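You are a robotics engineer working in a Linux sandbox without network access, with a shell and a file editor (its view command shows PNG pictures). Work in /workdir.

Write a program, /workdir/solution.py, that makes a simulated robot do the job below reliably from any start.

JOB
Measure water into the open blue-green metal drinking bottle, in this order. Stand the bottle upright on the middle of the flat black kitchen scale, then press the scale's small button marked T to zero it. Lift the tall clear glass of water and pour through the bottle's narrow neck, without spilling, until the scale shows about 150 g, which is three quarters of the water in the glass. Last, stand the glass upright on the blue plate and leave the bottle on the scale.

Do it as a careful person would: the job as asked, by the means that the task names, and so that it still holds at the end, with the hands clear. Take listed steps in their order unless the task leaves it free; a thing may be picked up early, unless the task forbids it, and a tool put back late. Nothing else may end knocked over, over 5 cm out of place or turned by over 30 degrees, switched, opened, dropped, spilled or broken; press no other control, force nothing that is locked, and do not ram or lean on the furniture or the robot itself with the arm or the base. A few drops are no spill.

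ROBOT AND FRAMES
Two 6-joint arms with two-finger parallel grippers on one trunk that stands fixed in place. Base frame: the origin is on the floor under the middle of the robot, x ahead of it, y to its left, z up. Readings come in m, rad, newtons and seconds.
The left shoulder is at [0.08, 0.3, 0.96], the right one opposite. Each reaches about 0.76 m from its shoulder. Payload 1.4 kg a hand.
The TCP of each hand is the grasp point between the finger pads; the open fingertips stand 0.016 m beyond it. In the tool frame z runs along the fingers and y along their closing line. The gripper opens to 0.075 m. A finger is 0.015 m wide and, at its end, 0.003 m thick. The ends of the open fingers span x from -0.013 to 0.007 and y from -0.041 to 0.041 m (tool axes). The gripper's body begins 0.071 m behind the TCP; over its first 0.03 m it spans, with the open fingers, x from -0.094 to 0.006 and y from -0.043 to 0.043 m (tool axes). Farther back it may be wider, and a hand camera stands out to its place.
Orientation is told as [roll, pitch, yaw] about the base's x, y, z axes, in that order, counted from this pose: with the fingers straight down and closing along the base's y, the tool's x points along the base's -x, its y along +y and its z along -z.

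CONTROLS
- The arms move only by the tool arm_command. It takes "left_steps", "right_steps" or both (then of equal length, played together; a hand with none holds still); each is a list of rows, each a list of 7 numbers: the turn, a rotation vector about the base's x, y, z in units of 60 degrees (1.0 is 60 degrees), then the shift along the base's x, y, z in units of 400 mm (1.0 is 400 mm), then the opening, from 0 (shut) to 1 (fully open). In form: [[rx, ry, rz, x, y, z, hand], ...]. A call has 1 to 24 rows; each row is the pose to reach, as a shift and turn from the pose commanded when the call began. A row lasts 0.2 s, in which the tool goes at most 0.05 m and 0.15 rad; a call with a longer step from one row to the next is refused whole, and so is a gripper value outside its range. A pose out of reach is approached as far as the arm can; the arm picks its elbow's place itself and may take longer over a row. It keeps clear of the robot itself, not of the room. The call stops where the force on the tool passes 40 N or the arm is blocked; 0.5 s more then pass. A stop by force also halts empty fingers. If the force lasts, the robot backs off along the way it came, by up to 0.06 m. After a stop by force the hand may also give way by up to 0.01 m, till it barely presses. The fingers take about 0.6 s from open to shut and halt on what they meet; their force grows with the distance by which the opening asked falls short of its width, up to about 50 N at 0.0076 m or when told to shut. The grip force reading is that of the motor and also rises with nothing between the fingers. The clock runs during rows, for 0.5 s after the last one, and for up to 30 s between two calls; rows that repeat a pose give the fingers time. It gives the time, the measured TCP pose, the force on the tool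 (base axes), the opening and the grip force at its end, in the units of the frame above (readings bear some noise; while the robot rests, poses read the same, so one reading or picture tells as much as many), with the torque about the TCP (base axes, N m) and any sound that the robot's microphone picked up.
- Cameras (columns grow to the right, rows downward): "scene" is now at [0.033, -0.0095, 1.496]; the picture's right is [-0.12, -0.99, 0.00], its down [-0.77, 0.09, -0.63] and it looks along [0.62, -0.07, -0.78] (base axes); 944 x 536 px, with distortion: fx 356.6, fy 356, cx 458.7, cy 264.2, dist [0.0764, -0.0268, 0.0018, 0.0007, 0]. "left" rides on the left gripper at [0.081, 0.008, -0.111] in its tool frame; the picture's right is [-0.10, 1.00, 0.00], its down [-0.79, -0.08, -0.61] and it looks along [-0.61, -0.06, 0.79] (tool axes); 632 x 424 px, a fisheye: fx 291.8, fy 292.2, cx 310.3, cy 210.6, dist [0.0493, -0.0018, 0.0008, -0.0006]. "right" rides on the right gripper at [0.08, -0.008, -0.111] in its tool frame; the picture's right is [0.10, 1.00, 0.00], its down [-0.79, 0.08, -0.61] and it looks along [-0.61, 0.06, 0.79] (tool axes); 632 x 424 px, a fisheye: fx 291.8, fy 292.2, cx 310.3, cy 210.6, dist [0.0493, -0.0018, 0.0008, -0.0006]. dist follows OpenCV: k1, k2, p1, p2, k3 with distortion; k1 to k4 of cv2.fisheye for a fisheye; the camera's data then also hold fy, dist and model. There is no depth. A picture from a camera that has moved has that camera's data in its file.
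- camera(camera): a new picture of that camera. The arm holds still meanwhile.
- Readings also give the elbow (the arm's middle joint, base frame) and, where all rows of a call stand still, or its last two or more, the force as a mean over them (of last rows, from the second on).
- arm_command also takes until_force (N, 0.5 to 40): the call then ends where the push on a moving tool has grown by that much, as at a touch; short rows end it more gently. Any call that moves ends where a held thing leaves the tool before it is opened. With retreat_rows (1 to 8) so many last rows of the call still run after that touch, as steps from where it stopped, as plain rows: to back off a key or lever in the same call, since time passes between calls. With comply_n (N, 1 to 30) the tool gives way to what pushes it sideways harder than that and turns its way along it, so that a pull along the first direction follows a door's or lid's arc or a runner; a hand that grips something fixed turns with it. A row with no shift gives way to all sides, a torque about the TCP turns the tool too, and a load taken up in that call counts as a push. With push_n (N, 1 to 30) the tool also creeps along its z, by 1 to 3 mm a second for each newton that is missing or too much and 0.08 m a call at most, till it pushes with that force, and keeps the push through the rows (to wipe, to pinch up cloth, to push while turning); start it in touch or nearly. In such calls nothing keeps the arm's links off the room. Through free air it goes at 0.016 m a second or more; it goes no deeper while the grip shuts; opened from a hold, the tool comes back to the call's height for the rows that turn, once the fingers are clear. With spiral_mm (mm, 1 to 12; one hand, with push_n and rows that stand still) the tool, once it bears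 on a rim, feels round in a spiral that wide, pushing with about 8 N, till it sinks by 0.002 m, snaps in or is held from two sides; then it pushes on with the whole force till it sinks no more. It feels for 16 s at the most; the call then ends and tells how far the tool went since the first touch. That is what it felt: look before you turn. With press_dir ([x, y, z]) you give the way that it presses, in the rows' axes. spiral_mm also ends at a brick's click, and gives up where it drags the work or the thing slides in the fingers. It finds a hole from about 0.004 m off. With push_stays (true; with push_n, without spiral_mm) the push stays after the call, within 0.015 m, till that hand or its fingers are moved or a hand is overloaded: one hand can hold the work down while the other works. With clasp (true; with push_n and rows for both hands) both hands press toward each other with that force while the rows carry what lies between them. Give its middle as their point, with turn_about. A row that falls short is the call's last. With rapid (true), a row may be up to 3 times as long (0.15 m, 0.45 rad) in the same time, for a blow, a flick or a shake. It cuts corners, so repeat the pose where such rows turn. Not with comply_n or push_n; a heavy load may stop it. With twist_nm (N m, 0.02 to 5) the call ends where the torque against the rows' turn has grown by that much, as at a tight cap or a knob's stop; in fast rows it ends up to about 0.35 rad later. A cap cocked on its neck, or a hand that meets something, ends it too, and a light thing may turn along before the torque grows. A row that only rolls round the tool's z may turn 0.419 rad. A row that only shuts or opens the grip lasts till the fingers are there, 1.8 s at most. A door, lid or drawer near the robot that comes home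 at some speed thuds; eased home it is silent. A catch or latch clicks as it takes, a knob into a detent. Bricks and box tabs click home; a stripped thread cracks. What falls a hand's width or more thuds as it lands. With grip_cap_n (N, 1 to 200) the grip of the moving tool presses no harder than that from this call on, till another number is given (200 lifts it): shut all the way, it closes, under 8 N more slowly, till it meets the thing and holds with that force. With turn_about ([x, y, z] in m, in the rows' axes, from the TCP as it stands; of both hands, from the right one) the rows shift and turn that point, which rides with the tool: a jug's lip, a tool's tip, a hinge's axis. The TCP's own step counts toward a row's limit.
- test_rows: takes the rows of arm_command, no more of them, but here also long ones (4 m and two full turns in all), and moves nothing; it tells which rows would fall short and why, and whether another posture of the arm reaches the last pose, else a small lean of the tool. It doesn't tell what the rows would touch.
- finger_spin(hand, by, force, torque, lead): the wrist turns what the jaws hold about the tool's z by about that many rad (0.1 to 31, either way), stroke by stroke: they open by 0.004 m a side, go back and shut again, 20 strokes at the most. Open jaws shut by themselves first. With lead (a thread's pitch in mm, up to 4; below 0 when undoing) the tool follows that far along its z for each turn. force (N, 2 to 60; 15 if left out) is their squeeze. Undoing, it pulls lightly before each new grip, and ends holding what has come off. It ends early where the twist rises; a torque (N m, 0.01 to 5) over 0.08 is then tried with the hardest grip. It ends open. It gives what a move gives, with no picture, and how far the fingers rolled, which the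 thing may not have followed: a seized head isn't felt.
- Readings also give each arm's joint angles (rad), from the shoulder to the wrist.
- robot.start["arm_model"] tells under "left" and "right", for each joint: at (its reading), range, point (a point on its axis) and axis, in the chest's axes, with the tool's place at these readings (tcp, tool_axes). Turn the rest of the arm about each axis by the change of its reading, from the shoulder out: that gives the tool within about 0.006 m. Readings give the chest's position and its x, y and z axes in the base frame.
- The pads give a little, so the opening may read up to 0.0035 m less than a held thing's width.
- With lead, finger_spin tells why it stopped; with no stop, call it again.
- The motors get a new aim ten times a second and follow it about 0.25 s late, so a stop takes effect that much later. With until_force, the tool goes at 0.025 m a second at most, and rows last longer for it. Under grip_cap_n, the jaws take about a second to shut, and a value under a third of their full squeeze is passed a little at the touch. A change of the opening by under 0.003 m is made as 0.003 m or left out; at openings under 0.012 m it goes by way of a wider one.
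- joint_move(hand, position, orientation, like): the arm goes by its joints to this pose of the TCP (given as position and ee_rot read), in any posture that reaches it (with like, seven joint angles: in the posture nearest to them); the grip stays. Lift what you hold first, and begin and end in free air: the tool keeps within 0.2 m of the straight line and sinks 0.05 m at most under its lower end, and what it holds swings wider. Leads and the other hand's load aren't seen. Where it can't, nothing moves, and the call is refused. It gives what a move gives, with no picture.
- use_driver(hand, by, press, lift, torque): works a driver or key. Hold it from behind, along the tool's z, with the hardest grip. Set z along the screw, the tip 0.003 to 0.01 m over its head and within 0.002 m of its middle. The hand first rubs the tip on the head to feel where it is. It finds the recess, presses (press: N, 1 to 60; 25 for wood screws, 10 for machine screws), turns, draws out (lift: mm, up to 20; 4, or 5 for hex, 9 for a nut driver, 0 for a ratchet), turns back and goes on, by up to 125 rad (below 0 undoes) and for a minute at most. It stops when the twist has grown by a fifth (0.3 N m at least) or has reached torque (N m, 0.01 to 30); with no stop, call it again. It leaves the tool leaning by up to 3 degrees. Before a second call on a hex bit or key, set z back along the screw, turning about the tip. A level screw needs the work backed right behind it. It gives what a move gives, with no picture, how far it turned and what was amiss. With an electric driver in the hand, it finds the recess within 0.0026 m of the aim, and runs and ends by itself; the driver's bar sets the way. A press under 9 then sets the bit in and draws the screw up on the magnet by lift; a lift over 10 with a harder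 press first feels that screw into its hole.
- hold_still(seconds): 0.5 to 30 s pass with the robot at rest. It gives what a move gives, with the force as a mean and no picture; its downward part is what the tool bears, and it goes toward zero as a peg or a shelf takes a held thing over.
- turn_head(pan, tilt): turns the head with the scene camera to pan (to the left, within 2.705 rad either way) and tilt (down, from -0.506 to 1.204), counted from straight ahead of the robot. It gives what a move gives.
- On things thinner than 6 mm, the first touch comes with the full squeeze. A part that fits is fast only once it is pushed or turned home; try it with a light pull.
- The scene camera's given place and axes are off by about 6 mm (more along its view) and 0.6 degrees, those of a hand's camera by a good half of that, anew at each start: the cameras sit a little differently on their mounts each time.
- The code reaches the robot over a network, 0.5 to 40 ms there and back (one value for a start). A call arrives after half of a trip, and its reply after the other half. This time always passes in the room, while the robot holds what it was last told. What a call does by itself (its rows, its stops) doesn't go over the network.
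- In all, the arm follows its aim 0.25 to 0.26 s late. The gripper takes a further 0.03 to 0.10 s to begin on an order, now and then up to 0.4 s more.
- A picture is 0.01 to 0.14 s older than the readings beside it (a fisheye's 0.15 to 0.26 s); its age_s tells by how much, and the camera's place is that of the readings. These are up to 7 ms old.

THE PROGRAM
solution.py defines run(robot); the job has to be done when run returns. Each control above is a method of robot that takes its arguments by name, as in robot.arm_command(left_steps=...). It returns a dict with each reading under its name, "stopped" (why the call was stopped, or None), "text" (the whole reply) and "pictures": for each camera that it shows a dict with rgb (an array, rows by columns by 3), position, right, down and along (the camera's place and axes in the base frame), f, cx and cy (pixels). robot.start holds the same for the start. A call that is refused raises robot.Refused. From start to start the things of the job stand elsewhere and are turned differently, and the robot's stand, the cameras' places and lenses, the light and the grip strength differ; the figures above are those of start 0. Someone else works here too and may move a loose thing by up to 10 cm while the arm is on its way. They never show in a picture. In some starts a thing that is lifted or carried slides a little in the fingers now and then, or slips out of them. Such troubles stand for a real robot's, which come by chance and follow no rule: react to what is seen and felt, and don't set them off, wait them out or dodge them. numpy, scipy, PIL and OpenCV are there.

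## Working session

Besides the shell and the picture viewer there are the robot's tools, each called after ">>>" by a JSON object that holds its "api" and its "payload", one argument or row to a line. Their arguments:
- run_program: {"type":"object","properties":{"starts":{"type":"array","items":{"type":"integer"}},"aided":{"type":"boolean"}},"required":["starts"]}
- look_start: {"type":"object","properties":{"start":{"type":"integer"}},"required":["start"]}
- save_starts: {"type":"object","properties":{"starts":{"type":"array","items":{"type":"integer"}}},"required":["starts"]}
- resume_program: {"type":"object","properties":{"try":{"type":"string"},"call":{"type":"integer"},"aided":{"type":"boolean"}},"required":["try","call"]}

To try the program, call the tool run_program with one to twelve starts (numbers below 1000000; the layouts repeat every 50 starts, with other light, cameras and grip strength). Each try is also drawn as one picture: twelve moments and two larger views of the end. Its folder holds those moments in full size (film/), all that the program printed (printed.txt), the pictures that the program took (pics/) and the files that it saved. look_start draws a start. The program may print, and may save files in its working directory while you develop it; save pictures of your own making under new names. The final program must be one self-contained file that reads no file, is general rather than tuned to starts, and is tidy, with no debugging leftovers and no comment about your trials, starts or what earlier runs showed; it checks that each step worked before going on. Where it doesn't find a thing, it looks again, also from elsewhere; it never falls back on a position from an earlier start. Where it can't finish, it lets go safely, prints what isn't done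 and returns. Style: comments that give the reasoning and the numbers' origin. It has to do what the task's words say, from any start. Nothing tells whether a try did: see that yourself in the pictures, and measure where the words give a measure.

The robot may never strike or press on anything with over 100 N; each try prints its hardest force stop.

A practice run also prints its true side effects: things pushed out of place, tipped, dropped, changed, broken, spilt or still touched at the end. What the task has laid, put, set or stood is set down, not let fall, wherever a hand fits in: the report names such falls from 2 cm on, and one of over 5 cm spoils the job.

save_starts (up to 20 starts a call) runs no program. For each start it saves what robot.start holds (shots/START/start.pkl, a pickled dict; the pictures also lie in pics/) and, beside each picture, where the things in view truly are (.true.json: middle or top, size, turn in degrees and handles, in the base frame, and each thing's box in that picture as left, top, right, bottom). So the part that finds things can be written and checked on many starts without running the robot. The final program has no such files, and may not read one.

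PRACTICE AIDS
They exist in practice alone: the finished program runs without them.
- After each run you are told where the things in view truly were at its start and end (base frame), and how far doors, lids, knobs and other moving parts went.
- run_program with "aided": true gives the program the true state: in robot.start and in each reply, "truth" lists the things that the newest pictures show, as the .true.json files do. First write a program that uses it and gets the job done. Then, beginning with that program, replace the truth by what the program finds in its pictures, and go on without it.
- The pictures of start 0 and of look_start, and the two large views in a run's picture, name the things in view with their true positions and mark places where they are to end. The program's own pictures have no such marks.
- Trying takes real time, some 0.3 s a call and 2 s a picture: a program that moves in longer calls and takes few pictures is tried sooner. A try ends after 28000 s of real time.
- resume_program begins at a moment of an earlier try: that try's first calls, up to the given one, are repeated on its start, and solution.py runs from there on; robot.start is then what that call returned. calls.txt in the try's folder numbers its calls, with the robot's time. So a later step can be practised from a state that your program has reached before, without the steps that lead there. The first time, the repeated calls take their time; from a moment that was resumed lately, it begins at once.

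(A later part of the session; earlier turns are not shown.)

```bash
cd /workdir && cat src/a_vision.py src/b_things.py
```

```text
"""Weigh 150 g of water from a glass into a bottle.

The left hand stands the bottle on the scale, zeroes the scale and then watches the pour; the right
hand pours and stands the glass on the blue plate. The motors misread a hand's place by about a
centimetre, so every exact move is steered by fitting known outlines to the cameras' pictures.
Lengths are in m, angles in rad, and everything is in the base frame unless a comment says otherwise.
"""
import contextlib
import copy
import functools
import itertools
import time

import cv2
import numpy as np
from scipy.spatial.transform import Rotation

X, Y, UP = np.eye(3)
DEG = np.pi / 180
COUNTER = 0.91  # standard height of a kitchen worktop; touch gives the last millimetres


class Trouble(Exception):
    """A step did not work out."""


# ---------------------------------------------------------------- geometry

def turn(vector):
    return cv2.Rodrigues(np.asarray(vector, float))[0]


def unturn(matrix):
    return Rotation.from_matrix(matrix).as_rotvec()


def size(vector):
    return float(np.linalg.norm(vector))


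def unit(v):
    return v / (np.linalg.norm(v, axis=-1, keepdims=True) + 1e-12)


def ramp(x, zero, one):
    return np.clip((x - zero) / (one - zero), 0, 1)


def heading(angle):
    return np.stack([np.cos(angle), np.sin(angle), np.zeros_like(angle)], -1)


def bearing(v):
    return np.arctan2(v[..., 1], v[..., 0])


def attitude(yaw, down, roll=0.0):
    """Tool axes for fingers that point along yaw and down; unrolled, the camera hangs below."""
    return turn(yaw * UP) @ turn(down * Y) @ turn(roll * X) @ turn(90 * DEG * Y)


class Pose:
    """A place and axes, and for things of uncertain size some shape numbers."""

    def __init__(self, p=(0, 0, 0), R=np.eye(3)):
        self.p, self.R, self.shape = np.array(p, float), np.array(R, float), np.zeros(0)

    def __mul__(self, other):
        return Pose(self.point(other.p), self.R @ other.R)

    def inverse(self):
        return Pose(-self.R.T @ self.p, self.R.T)

    def point(self, local):
        return np.asarray(local) @ self.R.T + self.p

    def shifted(self, by):
        return Pose(self.p + by, self.R)

    def become(self, other):
        self.p, self.R = other.p.copy(), other.R.copy()

    def nudge(self, d):
        self.p, self.R, self.shape = self.p + d[:3], turn(d[3:6]) @ self.R, self.shape + d[6:]

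    @property
    def tilt(self):
        return np.arccos(np.clip(self.R[2, 2], -1, 1))


# ---------------------------------------------------------------- pictures

def sample(image, uv):
    """The image's values at the pixels uv, which may have any shape."""
    flat = uv.astype(np.float32).reshape(-1, 2)
    grid = np.pad(flat, ((0, -len(flat) % 512), (0, 0))).reshape(-1, 512, 2)
    out = cv2.remap(image, grid, None, cv2.INTER_LINEAR, borderMode=cv2.BORDER_REPLICATE)
    return out.reshape((-1,) + image.shape[2:])[:len(flat)].reshape(uv.shape[:-1] + image.shape[2:])


def camera_pose(picture):
    u, _, vt = np.linalg.svd(np.array([picture['right'], picture['down'], picture['along']]).T)
    return Pose(picture['position'], u @ vt)


class View(Pose):
    """A picture. Its pose is that of the camera's carrier; mount leads from there to the lens."""

    def __init__(self, picture, carrier=None, mount=Pose()):
        carrier = carrier or camera_pose(picture)
        super().__init__(carrier.p, carrier.R)
        self.mount = mount
        self.focal = np.array([picture['f'], picture.get('fy', picture['f'])])
        self.centre = np.array([picture['cx'], picture['cy']])
        self.dist, self.fisheye = picture['dist'], picture['model'] == 'fisheye'
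        # Worktop and walls fill the brighter part of every picture: scaling them to one grey
        # takes out the light's strength and the camera's colour cast.
        rgb = picture['rgb'].astype(np.float32)
        grey = rgb.mean(2)
        low, high = np.percentile(grey, [65, 92])
        self.rgb = (rgb * 180 / np.median(rgb[(grey >= low) & (grey <= high)], 0)).astype(np.float32)
        r, g, b = np.moveaxis(cv2.GaussianBlur(self.rgb, (0, 0), 0.8), 2, 0)
        grey, total = (r + g + b) / 3, r + g + b + 40  # the 40 keeps dark grain from passing as colour
        self.maps = {'teal': ramp((np.minimum(g, b) - r) / total, 0.04, 0.10) * ramp(g / (b + 1), 0.66, 0.74),
                     'blue': ramp((b - g) / total, 0.06, 0.12) * ramp(b, 50, 80),
                     'dark': ramp(grey, 135, 55),
                     'light': ramp(grey, 70, 120)}
        self.usable = np.ones(grey.shape, np.float32)
        cv2.rectangle(self.usable, (0, 0), grey.shape[::-1], 0, 8)
        if self.fisheye:  # its corners are black
            v, u = np.indices(grey.shape)
            self.usable[np.hypot(u - self.centre[0], v - self.centre[1]) > 318] = 0

    @property
    def lens(self):
        return self * self.mount

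    def project(self, points):
        """Pixels of points, by OpenCV's two lens models."""
        x, y, z = np.moveaxis(self.lens.inverse().point(points), -1, 0)
        k = self.dist
        if self.fisheye:
            r = np.hypot(x, y) + 1e-12
            t = np.minimum(np.arctan2(r, z), 1.5)
            gain = t * np.polyval([k[3], k[2], k[1], k[0], 1], t * t) / r
            return np.stack([x * gain, y * gain], -1) * self.focal + self.centre
        x, y = x / np.maximum(z, 1e-3), y / np.maximum(z, 1e-3)
        r2 = np.minimum(x * x + y * y, 3)
        gain = np.polyval([k[4], k[1], k[0], 1], r2)
        return np.stack([x * gain + 2 * k[2] * x * y + k[3] * (r2 + 2 * x * x),
                         y * gain + 2 * k[3] * x * y + k[2] * (r2 + 2 * y * y)], -1) * self.focal + self.centre

    def trace(self, thing):
        """Each visible part of a thing's outline: number, colour, point numbers, points, pixels, normals."""
        eye = thing.inverse().point(self.lens.p)
        for part, (colour, (points, tangents, outward, shown)) in enumerate(thing.outline(eye)):
            points = thing.point(points)
            uv = self.project(points)
            along, out = (self.project(points + 1e-4 * d @ thing.R.T) - uv for d in (tangents, outward))
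            normals = unit(along[:, ::-1] * [1, -1])
            normals *= np.where((out * normals).sum(1) < 0, -1, 1)[:, None]
            keep = np.flatnonzero(shown & (sample(self.usable, uv) > 0.9))
            if len(keep):
                yield part, colour, keep, points[keep], uv[keep], normals[keep]

    def edges(self, colour, uv, normals, reach):
        """Offset and weight of the best edge within reach pixels along each normal."""
        line = uv[:, None] + normals[:, None] * np.arange(-reach - 3, reach + 4)[:, None]
        across = normals[:, None, ::-1] * [-1, 1]
        rgb = sum(sample(self.rgb, line + k * across) for k in (-1, 0, 1)) / 3
        if colour == 'line':  # a thin line that is darker than both its sides
            g = np.log(rgb.mean(-1) + 20)
            sharp = np.maximum(0, (g[:, :-4] + g[:, 4:]) / 2 - g[:, 2:-2])
            score = ramp(np.minimum(g[:, :-4], g[:, 4:]) - g[:, 2:-2], 0.02, 0.25)[:, 1:-1] + 0.1 * sharp[:, 1:-1]
        else:  # a sharp step with the colour inside and not outside
            sharp = np.linalg.norm(rgb[:, 3:-1] - rgb[:, 1:-3], axis=-1)
            m = sample(self.maps[colour], line)
            step = 0.75 * (m[:, :-6] + m[:, 1:-5] - m[:, 5:-1] - m[:, 6:])
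            score = np.clip(step, 0, 1) * 1.3 * sharp[:, 1:-1] / (sharp[:, 1:-1] + 25)
        score = score * ((sharp[:, 1:-1] >= sharp[:, :-2]) & (sharp[:, 1:-1] >= sharp[:, 2:]))
        steps = np.arange(-reach, reach + 1)
        row, best = np.arange(len(uv)), np.argmax(score * (1 - 0.4 * (steps / reach) ** 2), 1)
        a, b, c = (sharp[row, best + k] for k in range(3))
        offset = steps[best] + np.clip(0.5 * (c - a) / np.maximum(2 * b - a - c, 1e-6), -0.5, 0.5)
        weight = np.minimum(score[row, best], 1) * (sample(self.usable, uv + normals * offset[:, None]) > 0.9)
        return offset, np.where(weight > 0.15, weight, 0)

    def contrast(self, colour, inside, outside):
        """How well pairs of pixels straddle a border of this colour, from 0 to 1."""
        step = sample(self.maps[colour], inside) - sample(self.maps[colour], outside)
        return np.maximum(step, 0) * sample(self.usable, inside) * sample(self.usable, outside)

    def aim(self, things, span):
        """Turn the view about its lens, by up to span pixels, till the outlines meet most borders."""
        shifts = grid(span, span, 2)[:, :2]
        score = np.zeros(len(shifts))
        for thing in things:
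            for _, colour, _, _, uv, normals in self.trace(thing):
                if colour in self.maps:
                    at = uv + shifts[:, None]
                    score += self.contrast(colour, at - 4 * normals, at + 4 * normals).sum(1)
        du, dv = shifts[np.argmax(score * (1 - 0.15 * (shifts ** 2).sum(1) / span ** 2))] / self.focal
        self.become(self.lens * Pose(R=turn([dv, -du, 0])) * self.mount.inverse())

    def hide(self, points):
        """Leave out what lies behind the convex body with these corners."""
        hull = cv2.convexHull(np.round(self.project(points)).astype(np.int32))
        cv2.fillConvexPoly(self.usable, hull, 0)


def grid(half_x, half_y, step):
    x, y = np.meshgrid(*(np.arange(-half, half + step / 2, step) for half in (half_x, half_y)))
    return np.stack([x.ravel(), y.ravel(), np.zeros(x.size)], -1)


def fit(pairs, slack, reaches=(10, 7, 5, 4, 3, 2, 2)):
    """Move views and things till the outlines of the (view, thing) pairs lie on the pictures' edges.

    slack gives, for each that may move, how unsure its place, turn and shape are. This is a robust
    Gauss-Newton fit that looks for edges within fewer and fewer pixels. It returns for each pair the
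    share of the outline that was found.
    """
    sigma = np.concatenate(list(slack.values()))
    first = dict(zip(slack, np.cumsum([0] + [len(s) for s in slack.values()])))
    moved = np.zeros(len(sigma))
    for reach in reaches:
        rows = []
        for number, (view, thing) in enumerate(pairs):
            for part, colour, keep, points, uv, normals in view.trace(thing):
                slope = np.stack([((view.project(points + 1e-5 * e) - uv) * normals).sum(1) / 1e-5
                                  for e in (X, Y, UP)], 1)
                jacobian = np.zeros((len(points), len(sigma)))
                for body, sign in ((view, -1), (thing, 1)):
                    if body in slack:
                        jacobian[:, first[body]:first[body] + 6] = sign * np.c_[slope, np.cross(points - body.p, slope)]
                for k in range(len(slack.get(thing, ())) - 6):
                    thing.shape[k] += 1e-6
                    changed = thing.outline(thing.inverse().point(view.lens.p))[part][1][0][keep]
                    thing.shape[k] -= 1e-6
                    jacobian[:, first[thing] + 6 + k] = ((thing.point(changed) - points) * slope).sum(1) / 1e-6
                rows.append((jacobian * sigma, *view.edges(colour, uv, normals, reach), np.full(len(uv), number)))
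        if not rows:
            return [0.0] * len(pairs)
        jacobian, offset, weight, owner = map(np.concatenate, zip(*rows))
        step = np.zeros(len(sigma))
        for width in (1, 0.5, 0.3, 0.2):  # edges that the rest disagrees with count less and less
            w = weight / (1 + ((offset - jacobian @ step) / max(0.6, width * reach)) ** 2) ** 2
            step = np.linalg.solve(jacobian.T @ (jacobian * w[:, None]) + np.eye(len(sigma)),
                                   jacobian.T @ (w * offset) - moved)
        moved += step
        for body, s in slack.items():
            body.nudge(np.pad((step * sigma)[first[body]:first[body] + len(s)], (0, 6 + len(body.shape) - len(s))))
    found = (weight > 0) & (np.abs(offset - jacobian @ step) < 1.2)
    return [found[owner == number].sum() / max(20, (owner == number).sum()) for number in range(len(pairs))]


# ---------------------------------------------------------------- the things' outlines
# An outline is a list of (colour, [points, tangents, outward directions, shown]) in the thing's own
# frame, for an eye in that frame. The sizes were measured on the things themselves.

CORNERS = np.array([(1, 1, 0), (-1, 1, 0), (-1, -1, 0), (1, -1, 0)])


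def joined(pieces):
    return [np.concatenate(column) for column in zip(*pieces)]


def stroke(a, b, outward, count, shown=True):
    share = (np.arange(count)[:, None] + 0.5) / count
    return a + (b - a) * share, np.tile(unit(b - a), (count, 1)), np.tile(outward, (count, 1)), np.full(count, shown)


def polygon(corners, step):
    """The border of a level polygon whose corners run anticlockwise."""
    corners = np.array(corners)
    return joined(stroke(a, b, np.cross(unit(b - a), UP), max(1, round(size(b - a) / step)))
                  for a, b in zip(corners, np.roll(corners, -1, 0)))


def circle(radius, height, count):
    out = heading((np.arange(count) + 0.5) * 2 * np.pi / count)
    return radius * out + height * UP, np.cross(UP, out), out, np.ones(count, bool)


def lathe(profile, eye, counts):
    """The silhouette of a turned shape; profile runs (radius, height) from the foot's middle to the top's."""
    profile = np.array(profile)
    run = np.diff(profile, axis=0)
    normal = unit(run[:, ::-1] * [1, -1])
    pieces = []
    for k, count in enumerate(counts, 1):  # where the line of sight grazes each cone
        (radius, height), (nr, nh) = profile[k], normal[k]
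        cosine = (nr * radius - nh * (eye[2] - height)) / (nr * np.hypot(*eye[:2]) + 1e-12)
        for side in (-1, 1):
            plane = np.array([heading(bearing(eye) + side * np.arccos(np.clip(cosine, -1, 1))), UP])
            pieces.append(stroke(profile[k] @ plane, profile[k + 1] @ plane, normal[k] @ plane, count, abs(cosine) < 1))
    for k in range(1, len(run)):  # where a convex rim has one face toward the eye and one away
        points, tangents, out, _ = circle(*profile[k], 48)
        faces = [nr * out + nh * UP for nr, nh in normal[k - 1:k + 1]]
        seen = [((eye - points) * face).sum(1) > 0 for face in faces]
        convex = run[k - 1, 0] * run[k, 1] > run[k - 1, 1] * run[k, 0]
        pieces.append((points, tangents, faces[0] + faces[1], (seen[0] != seen[1]) & convex))
    return joined(pieces)


class Thing(Pose):
    """Something on the worktop; its origin is the middle of its foot."""
    yaws = ()  # turns worth trying in a search; none for round things
    slack = [0.01, 0.01, 0, 0, 0, 0]  # how far a fit may move it while it stands

    def scan(self, view, middle, half):
        """Spots round the middle, and at each the best yaw and how well the outline meets borders."""
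        spots, eye = middle + grid(*half, 0.01), view.lens.p
        parts = [(colour, points[shown][::2], unit(outward[shown][::2]))
                 for colour, (points, _, outward, shown) in self.outline(eye - middle)]
        best, best_yaw = np.zeros(len(spots)), np.zeros(len(spots))
        # A round thing's silhouette turns with the line of sight.
        for yaw in self.yaws or [bearing(spots - eye) - bearing(middle - eye)]:
            ahead = np.broadcast_to(heading(yaw), spots.shape)[:, None]
            left = np.cross(UP, ahead)
            score = 0
            for colour, points, outward in parts:
                pair = [view.project(spots[:, None] + q[:, :1] * ahead + q[:, 1:2] * left + q[:, 2:] * UP)
                        for q in (points - 0.008 * outward, points + 0.008 * outward)]
                score = score + view.contrast(colour, *pair).mean(1)
            best, best_yaw = np.maximum(score, best), np.where(score > best, yaw, best_yaw)
        return spots, best_yaw, best

    def search(self, view, middle, half):
        """The share of outline found at the best place within half (along x and y) of the middle, and a twin there."""
        spots, yaws, score = self.scan(view, middle, half)
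        trials = []
        for _ in range(5):
            k = np.argmax(score)
            score[np.linalg.norm(spots - spots[k], axis=1) < 0.025] = -1
            trial = type(self)(spots[k], turn(yaws[k] * UP))
            trial.shape = self.shape.copy()
            trials.append((fit([(view, trial)], {trial: trial.slack}, (7, 5, 4, 3, 2, 2))[0], trial))
        share, best = max(trials, key=lambda trial: trial[0])
        self.dbg = sorted(round(float(t[0]), 2) for t in trials if size(t[1].p - best.p) > .02 or t[1] is best)[::-1][:2]  #DBG
        return share, best

    def locate(self, view, middle, half):
        """Go to the place that a search finds. Tells whether there is one."""
        share, twin = self.search(view, middle, half)
        if share >= self.least:
            self.become(twin)
            self.shape = twin.shape
        return share >= self.least


class Bottle(Thing):
    name, radius, height, least = 'bottle', 0.0337, 0.195, 0.45
    grip_height = 0.12  # on the straight body, above the centre of mass
    weight = 1.2  # in N; empty, it shows 124 g on the scale

    def slide(self, view):
        return 0

    def outline(self, eye):
        profile = [(0, 0), (0.030, 0), (0.032, 0.0025), (0.0337, 0.008), (0.0336, 0.149), (0.031, 0.1633),
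                   (0.0269, 0.1715), (0.0228, 0.1776), (0.0223, self.height), (0, self.height)]
        return [('teal', lathe(profile, eye, (1, 1, 24, 2, 2, 1, 3)))]


class Glass(Thing):
    """Clear glass hardly shows. The water in it looks dark, and from above the rim is a thin line."""
    name, radius, height, least = 'glass', 0.031, 0.15, 0.55
    grip_height = 0.106  # just high enough for the camera under the hand to clear the worktop
    floor, bore = 0.014, 0.029
    slack = Thing.slack + [0.01]

    def __init__(self, *pose):
        super().__init__(*pose)
        self.shape = np.array([0.09])  # the water's level; this one is 200 ml

    @property
    def weight(self):
        return 2.3 + 9810 * np.pi * self.bore ** 2 * (self.shape[0] - self.floor)  # the walls hold 94 ml of glass

    def outline(self, eye):
        level = self.shape[0]
        if eye[2] < 0.3:
            return [('dark', lathe([(0, self.floor), (0.0285, self.floor), (0.0292, level), (0, level)], eye, (20,)))]
        # From above, the water's sides merge with its shadow; the far edge of its surface stays clear.
        points, tangents, out, _ = circle(0.0292, level, 40)
        return [('dark', (points, tangents, out, out @ unit(eye * [1, 1, 0]) < 0.1)),
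                ('line', circle(self.radius, self.height, 48))]

    def scan(self, view, middle, half):
        """Seen in the plane of its rim, the glass is a thin dark circle, with dark water under it."""
        step = 0.002
        spots = middle + grid(*half, step)
        plane = sample(view.rgb.mean(2), view.project(spots + self.height * UP))
        plane = np.log(plane + 20).reshape(-1, round(2 * half[0] / step) + 1)
        score = 0
        for x, y, _ in circle(1 / step, 0, 32)[0]:
            inner, on, outer = (cv2.warpAffine(plane, np.array([[1, 0, -r * x], [0, 1, -r * y]]), plane.shape[::-1],
                                               borderMode=cv2.BORDER_REPLICATE)
                                for r in self.radius + np.array([-0.004, 0, 0.004]))
            score = score + ramp(np.minimum(inner, outer) - on, 0, 0.08)
        water = sum(sample(view.maps['dark'], view.project(spots + self.shape[0] * share * UP)) for share in (0.4, 0.9))
        return spots, np.zeros(len(spots)), score.ravel() * np.minimum(water, 1)

    def slide(self, view):
        """How far along its axis the rim, a faint bright or dark line, shows from where it should."""
        offsets = np.arange(-0.04, 0.0121, 0.0005)
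        points, tangents, _, _ = circle(0.0302, self.height, 96)
        points = self.point(points + offsets[:, None, None] * UP)
        uv = view.project(points)
        along = unit(view.project(points + 1e-4 * tangents @ self.R.T) - uv)
        across, grey = along[..., ::-1] * [1, -1], np.log(view.rgb.mean(2) + 20)
        a, b, c = (sum(sample(grey, uv + i * across + k * along) for k in (-1.5, 0, 1.5)) / 3 for i in (-2, 0, 2))
        ridge = ramp(np.maximum(np.minimum(b - a, b - c), np.minimum(a - b, c - b)), 0, 0.04)
        score = np.average(ridge, 1, across[..., 1] ** 2)  # the rim's sides say nothing about a slide
        self.dbg = round(float(score.max()), 2), round(float(score[np.abs(offsets) < 0.0015].max()), 2), float(round(offsets[np.argmax(score)] * 1000, 1))  #DBG
        # Clutter behind the glass scores too, so a new place has to beat the old one clearly.
        return offsets[np.argmax(score)] if score.max() > max(0.4, score[np.abs(offsets) < 0.0015].max() + 0.15) else 0


class Plate(Thing):
    name, radius, height, least = 'blue plate', 0.0997, 0.02, 0.45
    seat = np.array([0, 0, 0.006])

    def outline(self, eye):
        return [('blue', circle(self.radius, self.height, 48))]


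class Scale(Thing):
    """Its x runs from the display to the far end."""
    name, radius, height, least = 'scale', 0.11, 0.018, 0.45
    yaws = tuple(np.arange(-40, 41, 8) * DEG)
    slack = [0.01, 0.01, 0, 0, 0, 0.1]
    seat = np.array([0.018, 0, 0.018])  # the middle of the pan
    button = np.array([-0.086, -0.055, 0.021])
    display = np.array([-0.086, 0, 0.0185])

    def outline(self, eye):
        corners = [sign * [0.089, 0.0647, 0] + 0.02 * heading((k + share) * np.pi / 2) + self.height * UP
                   for k, sign in enumerate(CORNERS) for share in np.linspace(0, 1, 5)]
        body = polygon(corners, 0.008)
        body[0][((eye - body[0]) * body[2]).sum(1) > 0, 2] = 0.012  # on the near side the deck's lower edge shows
        return [('dark', body), ('light', polygon(self.display + CORNERS * [0.0125, 0.0304, 0], 0.004))]


class Fingers(Pose):
    """The fingers' dark outline in the tool frame."""
    # Up the inner edge, over the tip and down the outer edge; y counts from the pad.
    edge = np.array([(-0.0405, 0, -0.035), (-0.0109, 0, 0.0094), (-0.0001, 0, 0.017), (0.0035, 0.0014, 0.017),
                     (0.0066, 0.0021, 0.0111), (0.0073, 0.0059, -0.014), (0.0079, 0.016, -0.0393)])
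    root = np.array([(0.008, 0.03, -0.06), (-0.06, 0, -0.07)])

    def __init__(self, opening):
        super().__init__()
        self.opening = opening

    def hulls(self):
        return [(np.r_[self.edge, self.root] + self.opening / 2 * Y) * [1, side, 1] for side in (-1, 1)]

    def outline(self, eye):
        pieces = []
        for side, q in zip((-1, 1), self.hulls()):
            outward = [-side * Y] * 2 + [X + UP] + [side * Y] * 3
            pieces += map(stroke, q[:-1], q[1:], outward, (10, 4, 1, 3, 5, 10))
        return [('dark', joined(pieces))]
```

```bash
cd /workdir && cat src/c_display.py src/z_dev.py build.py dev/calls.py dev/lag.py dev/show.py
```

```text
# ---------------------------------------------------------------- the scale's display

# The display's type: 10 columns to a digit, in cells of 1.2 x 1.45 mm.
TYPE = """\
    ++         +        ++        ++          ++    +++++++     ++     ++++  ++    ++++      ++++
  ######    ####+    +######+  +######+     +###   ########   ######+ +########  +######+  +######
 ##+  ##+  #####+   +##+  ### +##+  ###     ####   ##+       ###  +#+       ###  ##+  +##  ##+  ###
 ##   +##  +  ##+    +    +##       +##    ##+##   ##        ##            +##   ##   +## +##   +##   ########
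 ##   +##     ##+         ##+      +##    ##  ##   ######+  +##+###+       ##    +##++##  +##   +##  ###  +###
+##   +##     ##+       +###     ####    ##   ##  +###+#### +#######+     ##+     #####+   ###++###  ##+   ###
+##   +##     ##+      ###+        +##+ +#+   ##        +## +##   +##    +##     ##+  ###   #######  ##    ###
+##   +##     ##      ###           +## #########+       ## +##   +##    ##+    ###   +##+      +## +##    ##+
 ##   ##+     ##     ##+      ###   ### +++++###+ +##   ###  ##   ###   +##     ###   +##+ #+   ##+  ##+  +##+
 #######   ######## #########  #######+      +##  +#######   +######    ###     +#######+  #######   +#######+
  +###+   +######## +#######+   +###+        +#+    +###+     +###+     +#+       +####     +###+      +++ ##+
                                                                                                      +    ##+
                                                                                                     ########
                                                                                                       +##+"""


@functools.cache
def numeral(grams):
    """The ink of a reading, centred on 56 x 21 mm at two pixels to the mm."""
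    ink = np.array([[' +#'.index(c) for c in row.ljust(111)] for row in TYPE.splitlines()], np.float32)
    digits = [ink[:, 10 * int(digit):][:, :10] for digit in str(grams)]
    line = np.hstack(digits + [0 * ink[:, :5], ink[:, 100:]])
    wide, high = np.array([2.4, 2.9]) * (0.928 if grams > 99 else 1)  # three digits are shrunk to fit
    place = np.array([[wide, 0, 56 - wide * (line.shape[1] - 1) / 2], [0, high, 21 - high * 6.5]])
    return cv2.GaussianBlur(cv2.warpAffine(line, place, (113, 43)), (0, 0), 0.8)


class Display(Pose):
    def outline(self, eye):
        return [('light', polygon(CORNERS * [0.0125, 0.0304, 0], 0.002))]


def read_display(view, scale):
    """The grams that the scale shows, or None where they cannot be made out."""
    display = Display(scale.point(scale.display), scale.R)
    view.aim([display], 20)
    if fit([(view, display)], {display: [0.005] * 3 + [0.05] * 3}, (8, 5, 3, 2, 2))[0] < 0.6:
        return None
    x, y = np.mgrid[23:-24:-1, 58:-59:-1] * 0.0005
    grey = sample(view.rgb.mean(2), view.project(display.point(np.stack([x + 0.0004, y, 0 * x], -1))))
    ink = 1 - grey / cv2.GaussianBlur(cv2.dilate(grey, np.ones((11, 11))), (0, 0), 3)  # shadows divide out
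    scores = [cv2.matchTemplate(ink, numeral(grams), cv2.TM_CCOEFF_NORMED).max() for grams in range(300)]
    read_display.dbg = np.sort(scores)[::-1][:2]  #DBG
    return int(np.argmax(scores)) if max(scores) > 0.8 else None




# ================================================================ development only
import pickle, traceback, os, time
np.set_printoptions(precision=1, suppress=True, linewidth=200)
NOTES, CALLS, STEPS, TROUBLES, MAX_TROUBLES, T0 = [], [], [], [], 4, time.time()
LOG = open('notes.txt', 'w')
def print(*a, **k):
    import builtins
    builtins.print(*a, **k, file=LOG)
    if str(a[0]).startswith(('Trouble', 'Done', 'Not done', 'Trace', 'calls')) or 'STOPPED' in str(a[0]): builtins.print(*a, **k)
    LOG.flush()
NAMES = {'bottle': 'drinking bottle', 'glass': 'tall glass', 'scale': 'kitchen scale', 'blue plate': 'side plate'}
def _pack(r):
    r = dict(r)
    if r.get('pictures'):
        r['pictures'] = {k: {**p, 'rgb': cv2.imencode('.png', p['rgb'], [cv2.IMWRITE_PNG_COMPRESSION, 1])[1]} for k, p in r['pictures'].items()}
    return r
def _unpack(r):
    r = dict(r)
    if r.get('pictures'):
        r['pictures'] = {k: {**p, 'rgb': cv2.imdecode(p['rgb'], 1)} for k, p in r['pictures'].items()}
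    return r
def true_foot(thing, call=-1):
    c = [t for t in (CALLS[call][2].get('truth') or []) if t['name'] == NAMES.get(getattr(thing, 'name', ''))]
    if not c: return None
    t = min(c, key=lambda t: size(np.array(t['centre']) - thing.p))
    return np.array(t['centre']), t.get('tilt')
def note(tag, view, things, shares, arm=None, brief=False):
    k = max(i for i, c in enumerate(CALLS) if c[0] == 'camera')
    NOTES.append(dict(tag=tag, call=k, cam=CALLS[k][1]['camera'], carrier=(view.p.copy(), view.R.copy()), mount=(view.mount.p, view.mount.R),
                      things=[(type(t).__name__, t.p.copy(), t.R.copy(), t.shape.copy()) for t in things],
                      hold=(arm.hold.p, arm.hold.R) if arm is not None and arm.hold is not None else None))
    o = f'{len(NOTES) - 1} c{k} {tag} ' + str([s if isinstance(s, list) else round(float(s), 2) for s in shares]).replace(' ', '')
    if arm is not None and not brief: o += f' err{arm.error[:3] * 1000}{arm.error[3:] / DEG}'
    if arm is not None and arm.load:
        arm.load.become(arm.pose() * arm.hold)
        things = [t for t in things if t is not arm.load][:0 if brief else 1] + [arm.load]
    for t in things:
        tr = true_foot(t, k)
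        if tr: o += f' {t.name[:2]}{(t.point(t.height / 2 * UP) - tr[0]) * 1000}' + (f't{t.tilt / DEG:.1f}/{tr[1]}' if tr[1] or t.tilt > .005 else '')
    if tag == 'grip': o += f' {getattr(things[-1], "dbg", "")}'
    LOG.write(o.replace('[ ', '[').replace('  ', ' ').replace('  ', ' ') + '\n')
class Recorder:
    def __init__(self, robot, old=None, upto=0):
        self.robot, self.old, self.upto = robot, old, upto
        self.Refused = robot.Refused if robot else KeyError
        self.start = _unpack(old[0][2]) if old else robot.start
        CALLS.append(('start', {}, _pack(self.start)))
    def __getattr__(self, name):
        def call(**kw):
            k = len(CALLS)
            if k <= self.upto:
                assert self.old[k][0] == name, (k, self.old[k][0], name)
                CALLS.append(self.old[k]); return _unpack(self.old[k][2])
            t0 = time.time(); r = getattr(self.robot, name)(**kw); r['wall'] = time.time() - t0
            CALLS.append((name, kw, _pack(r)))
            if r.get('stopped'): print(f'c{k} STOPPED', r['stopped'])
            return r
        return call
_run = run
def run(robot):
    old, upto = None, 0
    if REPLAY: old, upto = pickle.load(open(f'/workdir/runs/{REPLAY[0]}/log.pkl', 'rb'))['calls'], REPLAY[1]
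    try: _run(Recorder(robot, old, upto))
    except SystemExit: pass
    except Exception: print(traceback.format_exc()[-700:])
    finally:
        pickle.dump(dict(calls=CALLS, notes=NOTES, steps=STEPS), open('log.pkl', 'wb')); print('calls', len(CALLS), 'wall', round(sum(c[2].get('wall', 0) for c in CALLS)), 'began', time.strftime('%H:%M:%S', time.gmtime(T0)), 'ended', time.strftime('%H:%M:%S', time.gmtime()))
import glob,sys
src=''.join(open(f).read() for f in sorted(glob.glob('/workdir/src/[a-y]_*.py')))
if sys.argv[1:]==['final']:
    src=''.join(l for l in src.splitlines(True) if '#DBG' not in l)
else:
    src+=''.join(open(f).read() for f in sorted(glob.glob('/workdir/src/z*.py')))+f"REPLAY = {(sys.argv[1],int(sys.argv[2])) if sys.argv[1:] else None}\n"
open('/workdir/solution.py','w').write(src);compile(src,'s','exec');print(len(src.splitlines()),'lines')
import sys;sys.path.insert(0,'/workdir/dev')
from show import *
def dump(L,a,b,side='right',name='tall glass'):
    for k in range(a,min(b,len(L['calls']))):
        n,kw,r=L['calls'][k]
        if side+'_steps' not in kw: print(k,n,kw.get('camera',''));continue
        row=np.array(kw[side+'_steps'][-1]);T=[t for t in r.get('truth',[]) if t['name']==name]
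        print(k,r['clock'],'n',len(kw[side+'_steps']),'d',np.round(row[3:6]*400).astype(int),np.round(row[:3]*60,1),'p',np.round(np.array(r[side+'_position'])*1000).astype(int),'q',np.round(r[side+'_joint angles'],2)[[0,1,3,4,5,6]],'F',np.round(r[side+'_contact_force']).astype(int),r[side+'_opening'],(T[0]['centre'],T[0].get('tilt')) if T else '',(r['stopped'] or '')[15:60])
if __name__=='__main__': dump(load(sys.argv[1]),int(sys.argv[2]),int(sys.argv[3]),*sys.argv[4:])
import sys;sys.path.insert(0,'/workdir/dev')
from show import *
from kin import Kin
def track(L,side):
    st=L['calls'][0][2];K=Kin(st['arm_model'][side],np.array(st['chest position']))
    cp=np.array([.4,.3 if side=='left' else -.3,.9]);cR=np.diag([-1.,1,-1]);out=[]
    for k,(n,kw,r) in enumerate(L['calls']):
        if side+'_steps' not in kw: continue
        rows=np.array(kw[side+'_steps']);row=rows[-1];stopped=r['stopped']
        if stopped:
            i=int(stopped.split('row ')[1].split()[0]);row=rows[i-1]
        cp=cp+row[3:6]*.4;cR=turn(row[:3]*60*DEG)@cR
        p=np.array(r[side+'_position']);R=Rotation.from_euler('xyz',r[side+'_ee_rot']).as_matrix()@np.diag([-1,1,-1]);q=np.array(r[side+'_joint angles'])
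        fp,fR,_,_=K.fk(q)
        qc,e,m=K.ik(cp,cR,q)
        out.append(dict(k=k,cp=cp.copy(),cR=cR.copy(),p=p,R=R,q=q,qc=qc,e=e,m=m,row=row,stopped=stopped,fke=fp-p,text=r['text'],F=np.array(r[side+'_contact_force']),M=np.array(r[side+'_moment']),n=len(rows),clock=r['clock']))
        if stopped: cp,cR=p.copy(),R.copy()
    return K,out
if __name__=='__main__':
    L=load(sys.argv[1]);K,O=track(L,sys.argv[2])
    for o in O:
        if int(sys.argv[3])<=o['k']<int(sys.argv[4]):
            print(o['k'],'n',o['n'],'d',np.round(o['row'][3:6]*400).astype(int),'lag',np.round((o['cp']-o['p'])*1000).astype(int),np.round(unturn(o['cR']@o['R'].T)/DEG,1),'dq',np.round((o['qc']-o['q'])[[0,1,3,4,5,6]]*1000).astype(int),'q',np.round(o['q'][[1,3,4]],2),'e',round(o['e']*1000),'F',np.round(o['F']).astype(int),'B' if o['stopped'] else '')
import sys;sys.path.insert(0,'/workdir/dev')
from lib import *
import os
def rundir(n):
    n=str(n).split('s');return glob.glob(f'/workdir/runs/{int(n[0]):03d}_start'+(n[1] if n[1:] else '*'))[0]
def load(n): return pickle.load(open(rundir(n)+'/log.pkl','rb'))
def pic(L,k):
    p=L['calls'][k][2]['pictures'][L['calls'][k][1]['camera']];return {**p,'rgb':cv2.imdecode(p['rgb'],1)}
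def noted(L,i):
    n=L['notes'][i];v=View(pic(L,n['call']),Pose(*n['carrier']),Pose(*n['mount']));T=[]
    for c,p,R,s in n['things']: t=globals()[c](p,R);t.shape=s;T.append(t)
    return v,T
if __name__=='__main__':
    cols,scale=int(sys.argv[1]),float(sys.argv[2]);o=[];cache={}
    for a in sys.argv[3:]:   # run:note[r]
        r,i=a.split(':');L=cache.setdefault(r,None) or load(r);cache[r]=L;raw=i.endswith('r');i=int(i.rstrip('r'))
        v,T=noted(L,i);tx=f"{a} {L['notes'][i]['tag']}"
        if v.fisheye: o.append(draw(v,[] if raw else T,1,None,tx))
        else:
            im=draw(v,[] if raw else T,2);c=(v.project(np.mean([t.p for t in T],0)+[0,0,.06])*2).astype(int)
            x=int(np.clip(c[0]-316,0,im.shape[1]-632));y=int(np.clip(c[1]-212,0,im.shape[0]-424));im=im[y:y+424,x:x+632].copy();cv2.putText(im,tx,(5,415),0,.6,(0,255,255),1);o.append(im)
    mont(o,cols,scale=scale)
```

```bash
cd /workdir && cat runs/014_start0/notes.txt | cut -c1-200
```

```text
left mount 0.97 [-0.  -2.1  2.7] [-0.2 -0.1  0.1]
right mount 0.98 [-2.8  4.2 -0.3] [ 0.  -0.2 -0. ]
0 c10 survey [[0.96,0.36],[0.88,0.17],[0.92,0.55],[0.89,0.38]] bl[-0.4 6. 0. ] bo[-3.3 5.4 0.5] gl[-3.3 5.8 0. ]
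pick bottle yaw off 0 cost 0.0
1 c12 follow [0.99,0.5] bo[-3.2 5.4 0.5]
2 c13 sight [0.98] err[ 3.3 3.5 -15.3][-0.6 4.5 1.4] bo[-3.3 5.4 0.5]
3 c16 follow [0.93,0.46] bo[-3.4 5.4 0.5]
4 c17 sight [1.0] err[ 4.2 2.8 -16.2][-0.5 4.3 1.8] bo[-3.3 5.4 0.5]
5 c19 sight [0.99] err[ 3.7 2.5 -16.4][-0.7 4.2 2.1] bo[-3.3 5.4 0.5]
6 c21 sight [0.79] err[ 3.9 3.9 -16.7][-0.9 4.1 2.7] bo[-3.3 5.4 0.5]
7 c27 grip [] bo[-3.4 2.2 0.8]t0.7/1 [0.93, 0.46]
8 c28 follow [0.91,0.4] sc[-2.4 5.6 0. ]
9 c30 grip [] bo[-4. 2.7 1.4]t0.2/1 [0.93, 0.46]
10 c32 grip [] bo[-3.7 2.9 1. ]t1.4/1 [0.93, 0.46]
11 c34 grip [] bo[-5.4 2.1 1.8]t1.1/1 [0.93, 0.46]
12 c36 grip [] bo[-5.2 1.4 2.6]t0.4/1 [0.93, 0.46]
13 c37 follow [0.74,0.31] sc[-2.5 6.1 0. ]
14 c39 grip [] bo[-5.5 0.7 2.1]t0.2/2 [0.93, 0.46]
 sank [10, 7, 3, 3, 2] 
15 c52 survey [[0.86,0.36],[0.98,0.19],[0.98],[0.86,0.23]] bl[-0.5 5.9 0. ] bo[-2.3 6. 0.5] gl[-3.5 5.8 0. ]
press [ 0. 45.  0.] 0.17
16 c55 follow [0.51,0.28] sc[-2.3 6. 0. ]
17 c57 sight [0.78,0.73] err[ 5.2 14.6 -11.9][2.4 3. 1.1] sc[-2.4 5.7 0. ] bo[-3.2 6.6 0.5]
18 c59 sight [0.69,0.62] err[ 5.3 14.4 -11.9][2.6 3. 1. ] sc[-2.4 5.7 0. ] bo[-3.9 6.2 0.5]
19 c63 sight [0.66,0.54] err[ 4.1 13.8 -13. ][2.7 3. 0.9] sc[-2.4 5.7 0. ] bo[-3.9 6.1 0.5]
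 sank [15, 11, 4, 3] click
watch 0.0
20 c72 sight [0.93,0.84] err[ 4.9 8.4 -11.7][0.3 4.7 -0.9] bo[-2.3 6. 0.5] sc[-2.1 6.8 0. ]
21 c73 weigh [0.0] sc[-2.4 5.7 0. ]
pick glass yaw off 0 cost 0.2
22 c75 follow [0.9,0.3] gl[-3.4 5.8 0. ]
23 c76 sight [0.96,0.89] err[ 3.1 2.6 -13.1][1.9 2.3 -0.3] gl[-3.5 5.8 0. ] bo[-3. 5.6 0.5]
24 c79 follow [0.89,0.37] gl[-3.5 5.8 0. ]
25 c80 sight [0.98,0.87] err[ 6.6 3.8 -12.3][1.8 2.4 0.3] gl[-3.5 5.8 0. ] bo[-1.5 6.9 0.5]
26 c82 sight [0.93,0.89] err[ 6.4 2.7 -11.6][1.8 2.5 0.2] gl[-3.5 5.8 0. ] bo[-1.2 6.9 0.5]
27 c84 sight [0.84,0.87] err[ 4.4 3.7 -12. ][1.7 2.5 0.2] gl[-3.5 5.8 0. ] bo[-3.6 6.9 0.5]
28 c93 grip [] gl[-2.1 4.9 2.9]t1.9/2 (0.36, 0.35, -4.0)
29 c95 grip [] gl[-2.6 5.1 2.5]t0.2/1 (0.43, 0.36, -2.5)
30 c96 follow [0.98,0.21] bo[-2.1 5.9 0.5]
pour [  0. -10.] 2.15
31 c98 grip [] gl[-3.3 5.1 3.3]t0.9/0 (0.39, 0.39, -1.0)
32 c100 grip [] gl[-3.3 4.2 4.3]t0.4/1 (0.55, 0.55, -1.5)
33 c102 grip [] gl[-3.8 4.1 5.7]t1.2/2 (0.49, 0.49, -1.0)
c103 STOPPED stopped in row 4 (right hand): the arm was blocked; the commanded pose is now the measured one
34 c105 grip [] gl[-4. 4.9 4.1]t1.6/2 (0.44, 0.44, -1.5)
c106 STOPPED stopped in row 4 (right hand): the arm was blocked; the commanded pose is now the measured one
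Trouble: stopped in row 4 (right hand): the arm was blocked; the commanded pose is now the measured one.
35 c108 grip [] gl[-2.2 4.6 2.7]t4.4/5 (0.66, 0.66, -1.0)
36 c110 grip [] gl[-3.2 4.4 0.6]t0.4/0 (0.52, 0.32, -2.0)
 sank [25, 24, 22, 19, 12, 11, 7, 4, 0, 0, 1] 
37 c133 survey [[0.87,0.34],[0.94,0.19],[0.98,0.52],[0.86,0.33]] bl[-0.4 6. 0. ] bo[-2.4 5.9 0.5] gl[-2.9 5.4 0. ]
watch 0.0
38 c137 sight [0.94,0.8] err[ 4.4 8.3 -11.1][0.1 4.6 -0.6] bo[-2.4 5.9 0.5] sc[-2.5 6.9 0. ]
39 c138 weigh [0.0] sc[-2.4 5.8 0. ]
pick glass yaw off 0 cost 0.2
40 c140 follow [0.83,0.25] gl[-3. 5.4 0. ]
41 c141 sight [0.94,0.84] err[ 7.2 0.5 -12.9][1.8 2.2 0.1] gl[-2.9 5.4 0. ] bo[-1.5 6.7 0.5]
42 c144 follow [0.87,0.46] gl[-3. 5.4 0. ]
43 c145 sight [0.96,0.87] err[ 7.7 2.1 -12.6][1.7 2.4 0.7] gl[-2.9 5.4 0. ] bo[-1.9 7.3 0.5]
44 c147 sight [0.93,0.87] err[ 7. 2. -12.][1.7 2.5 0.5] gl[-2.9 5.4 0. ] bo[-2.3 7.5 0.5]
45 c149 sight [0.79,0.87] err[ 4.7 3.7 -11.7][1.8 2.4 0.5] gl[-2.9 5.4 0. ] bo[-3.7 7.1 0.5]
46 c155 grip [] gl[-2.9 5.4 4.5]t2.0/2 (0.62, 0.48, -2.5)
47 c157 grip [] gl[-2.6 5.4 3.8]t0.5/1 (0.51, 0.22, -7.0)
c158 STOPPED stopped in row 4 (right hand): the held thing left the tool; the commanded pose is now the measured one
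Trouble: the glass slipped out of the fingers.
48 c169 survey [[0.87,0.34],[0.98,0.17],[1.0],[0.86,0.29]] bl[-0. 6. 0.] bo[-2.6 5.9 0.5] gl[-3. 5.7 0. ]
watch 0.0
49 c173 sight [0.91,0.82] err[ 4. 7.9 -10.9][0. 4.6 -0.5] bo[-2.6 5.9 0.5] sc[-2.7 6.8 0. ]
50 c174 weigh [0.0] sc[-2.4 5.7 0. ]
pick glass yaw off 0 cost 0.2
51 c176 follow [0.86,0.28] gl[-3. 5.7 0. ]
52 c177 sight [0.95,0.86] err[ 7.9 0.1 -13.3][1.8 2.2 0.4] gl[-3. 5.7 0. ] bo[-1.6 6.9 0.5]
53 c180 follow [0.86,0.43] gl[-3.1 5.7 0. ]
54 c181 sight [0.98,0.87] err[ 7.9 2.5 -12.6][1.7 2.3 0.9] gl[-3. 5.7 0. ] bo[-2.2 7.6 0.5]
55 c183 sight [0.95,0.87] err[ 7.5 2.8 -11.9][1.7 2.4 0.9] gl[-3. 5.7 0. ] bo[-2.4 8.1 0.5]
56 c185 sight [0.8,0.89] err[ 5.5 3.1 -12.2][1.7 2.4 0.7] gl[-3. 5.7 0. ] bo[-4.4 7.8 0.5]
57 c191 grip [] gl[-2.3 5.6 2.1]t2.4/3 (0.51, 0.44, -2.0)
58 c193 grip [] gl[-2.3 4.2 2.2]t0.4/1 (0.47, 0.44, -3.5)
59 c194 follow [0.98,0.21] bo[-1.9 5.8 0.5]
pour [  5. -10.] 2.06
60 c196 grip [] gl[-3.2 3.2 3.3]t1.3/1 (0.48, 0.35, -2.0)
61 c198 grip [] gl[-3.3 4.3 2. ]t1.2/1 (0.64, 0.22, -4.5)
c199 STOPPED stopped in row 10 (right hand): the arm was blocked; the commanded pose is now the measured one
62 c201 grip [] gl[-3.6 3.1 2. ]t1.1/2 (0.65, 0.09, -7.0)
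63 c203 grip [] gl[-2.5 1.3 2.7]t1.1/2 (0.57, 0.57, 0.0)
Trouble: stopped in row 10 (right hand): the arm was blocked; the commanded pose is now the measured one.
64 c205 grip [] gl[-2.5 2.7 0.6]t1.4/1 (0.49, 0.49, -1.0)
65 c207 grip [] gl[-2.2 3. 1. ]t0.9/1 (0.42, 0.42, 1.0)
 sank [25, 25, 24, 19, 13, 11, 9, 3, 0, 0, 0] 
66 c230 survey [[0.88,0.33],[0.98,0.19],[1.0],[0.86,0.33]] bl[-0.5 6. 0. ] bo[-2.5 5.9 0.5] gl[-3. 5.7 0. ]
watch 0.0
67 c234 sight [0.96,0.81] err[ 3.8 7.7 -11.3][0. 4.5 -0.4] bo[-2.5 5.9 0.5] sc[-2.6 6.8 0. ]
68 c235 weigh [0.0] sc[-2.5 5.7 0. ]
pick glass yaw off 0 cost 0.2
69 c237 follow [0.84,0.34] gl[-3. 5.7 0. ]
70 c238 sight [0.95,0.87] err[ 7.7 -0.3 -13.4][1.8 2.1 0.3] gl[-3. 5.7 0. ] bo[-1.7 6.6 0.5]
71 c240 follow [0.87,0.46] gl[-3. 5.7 0. ]
72 c241 sight [0.98,0.89] err[ 7.4 2.1 -12.7][1.8 2.3 0.9] gl[-3. 5.7 0. ] bo[-2.4 7.2 0.5]
73 c244 sight [0.89,0.88] err[ 6.6 2.1 -12.3][1.8 2.3 0.5] gl[-3. 5.7 0. ] bo[-2.3 7.2 0.5]
74 c246 sight [0.75,0.85] err[ 4.4 4.4 -12.5][1.7 2.4 0.7] gl[-3. 5.7 0. ] bo[-4.4 7.1 0.5]
75 c253 grip [] gl[-2.1 6.1 3.1]t2.5/3 (0.52, 0.51, -2.0)
76 c255 grip [] gl[-2.7 4. 2.5] (0.45, 0.38, -3.5)
77 c256 follow [0.96,0.23] bo[-2.9 5.8 0.5]
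pour [  5. -15.] 2.25
78 c258 grip [] gl[-3.4 5. 3.9]t0.7/0 (0.48, 0.48, -1.0)
79 c260 grip [] gl[-3.4 6.1 3.9]t0.4/1 (0.59, 0.57, -2.0)
80 c262 grip [] gl[-4.1 4.4 4.5]t0.2/1 (0.42, 0.41, -2.0)
81 c263 sight [0.86,0.0] err[ 6.9 6.4 -15.8][1.6 3.4 0.2] bo[-2.5 5.9 0.5] gl[-2.8 6.8 1.2]t0.9/1
82 c265 grip [] gl[-3. 4.7 2.6]t12.4/12 (0.55, 0.55, -1.5)
83 c267 grip [] gl[-3.8 4.4 0.4]t24.9/25 (0.58, 0.31, -2.5)
c268 STOPPED stopped in row 4 (right hand): the arm was blocked; the commanded pose is now the measured one
84 c270 grip [] gl[-3.9 8.8 -1.8]t2.6/2 (0.52, 0.52, -0.5)
c271 STOPPED stopped in row 6 (right hand): the arm was blocked; the commanded pose is now the measured one
Trouble: stopped in row 6 (right hand): the arm was blocked; the commanded pose is now the measured one.
85 c273 grip [] gl[-1.3 7.4 -2.8]t4.0/4 (0.6, 0.6, 1.0)
86 c275 grip [] gl[-1.6 6.2 -2.4] (0.49, 0.49, -0.5)
 sank [25, 26, 26, 19, 13, 13, 9, 0, 2, -3, -3, -2] 
Not done: pour 150 g, stand the glass on the blue plate
calls 298 wall 515 began 11:43:06 ended 11:52:15
```

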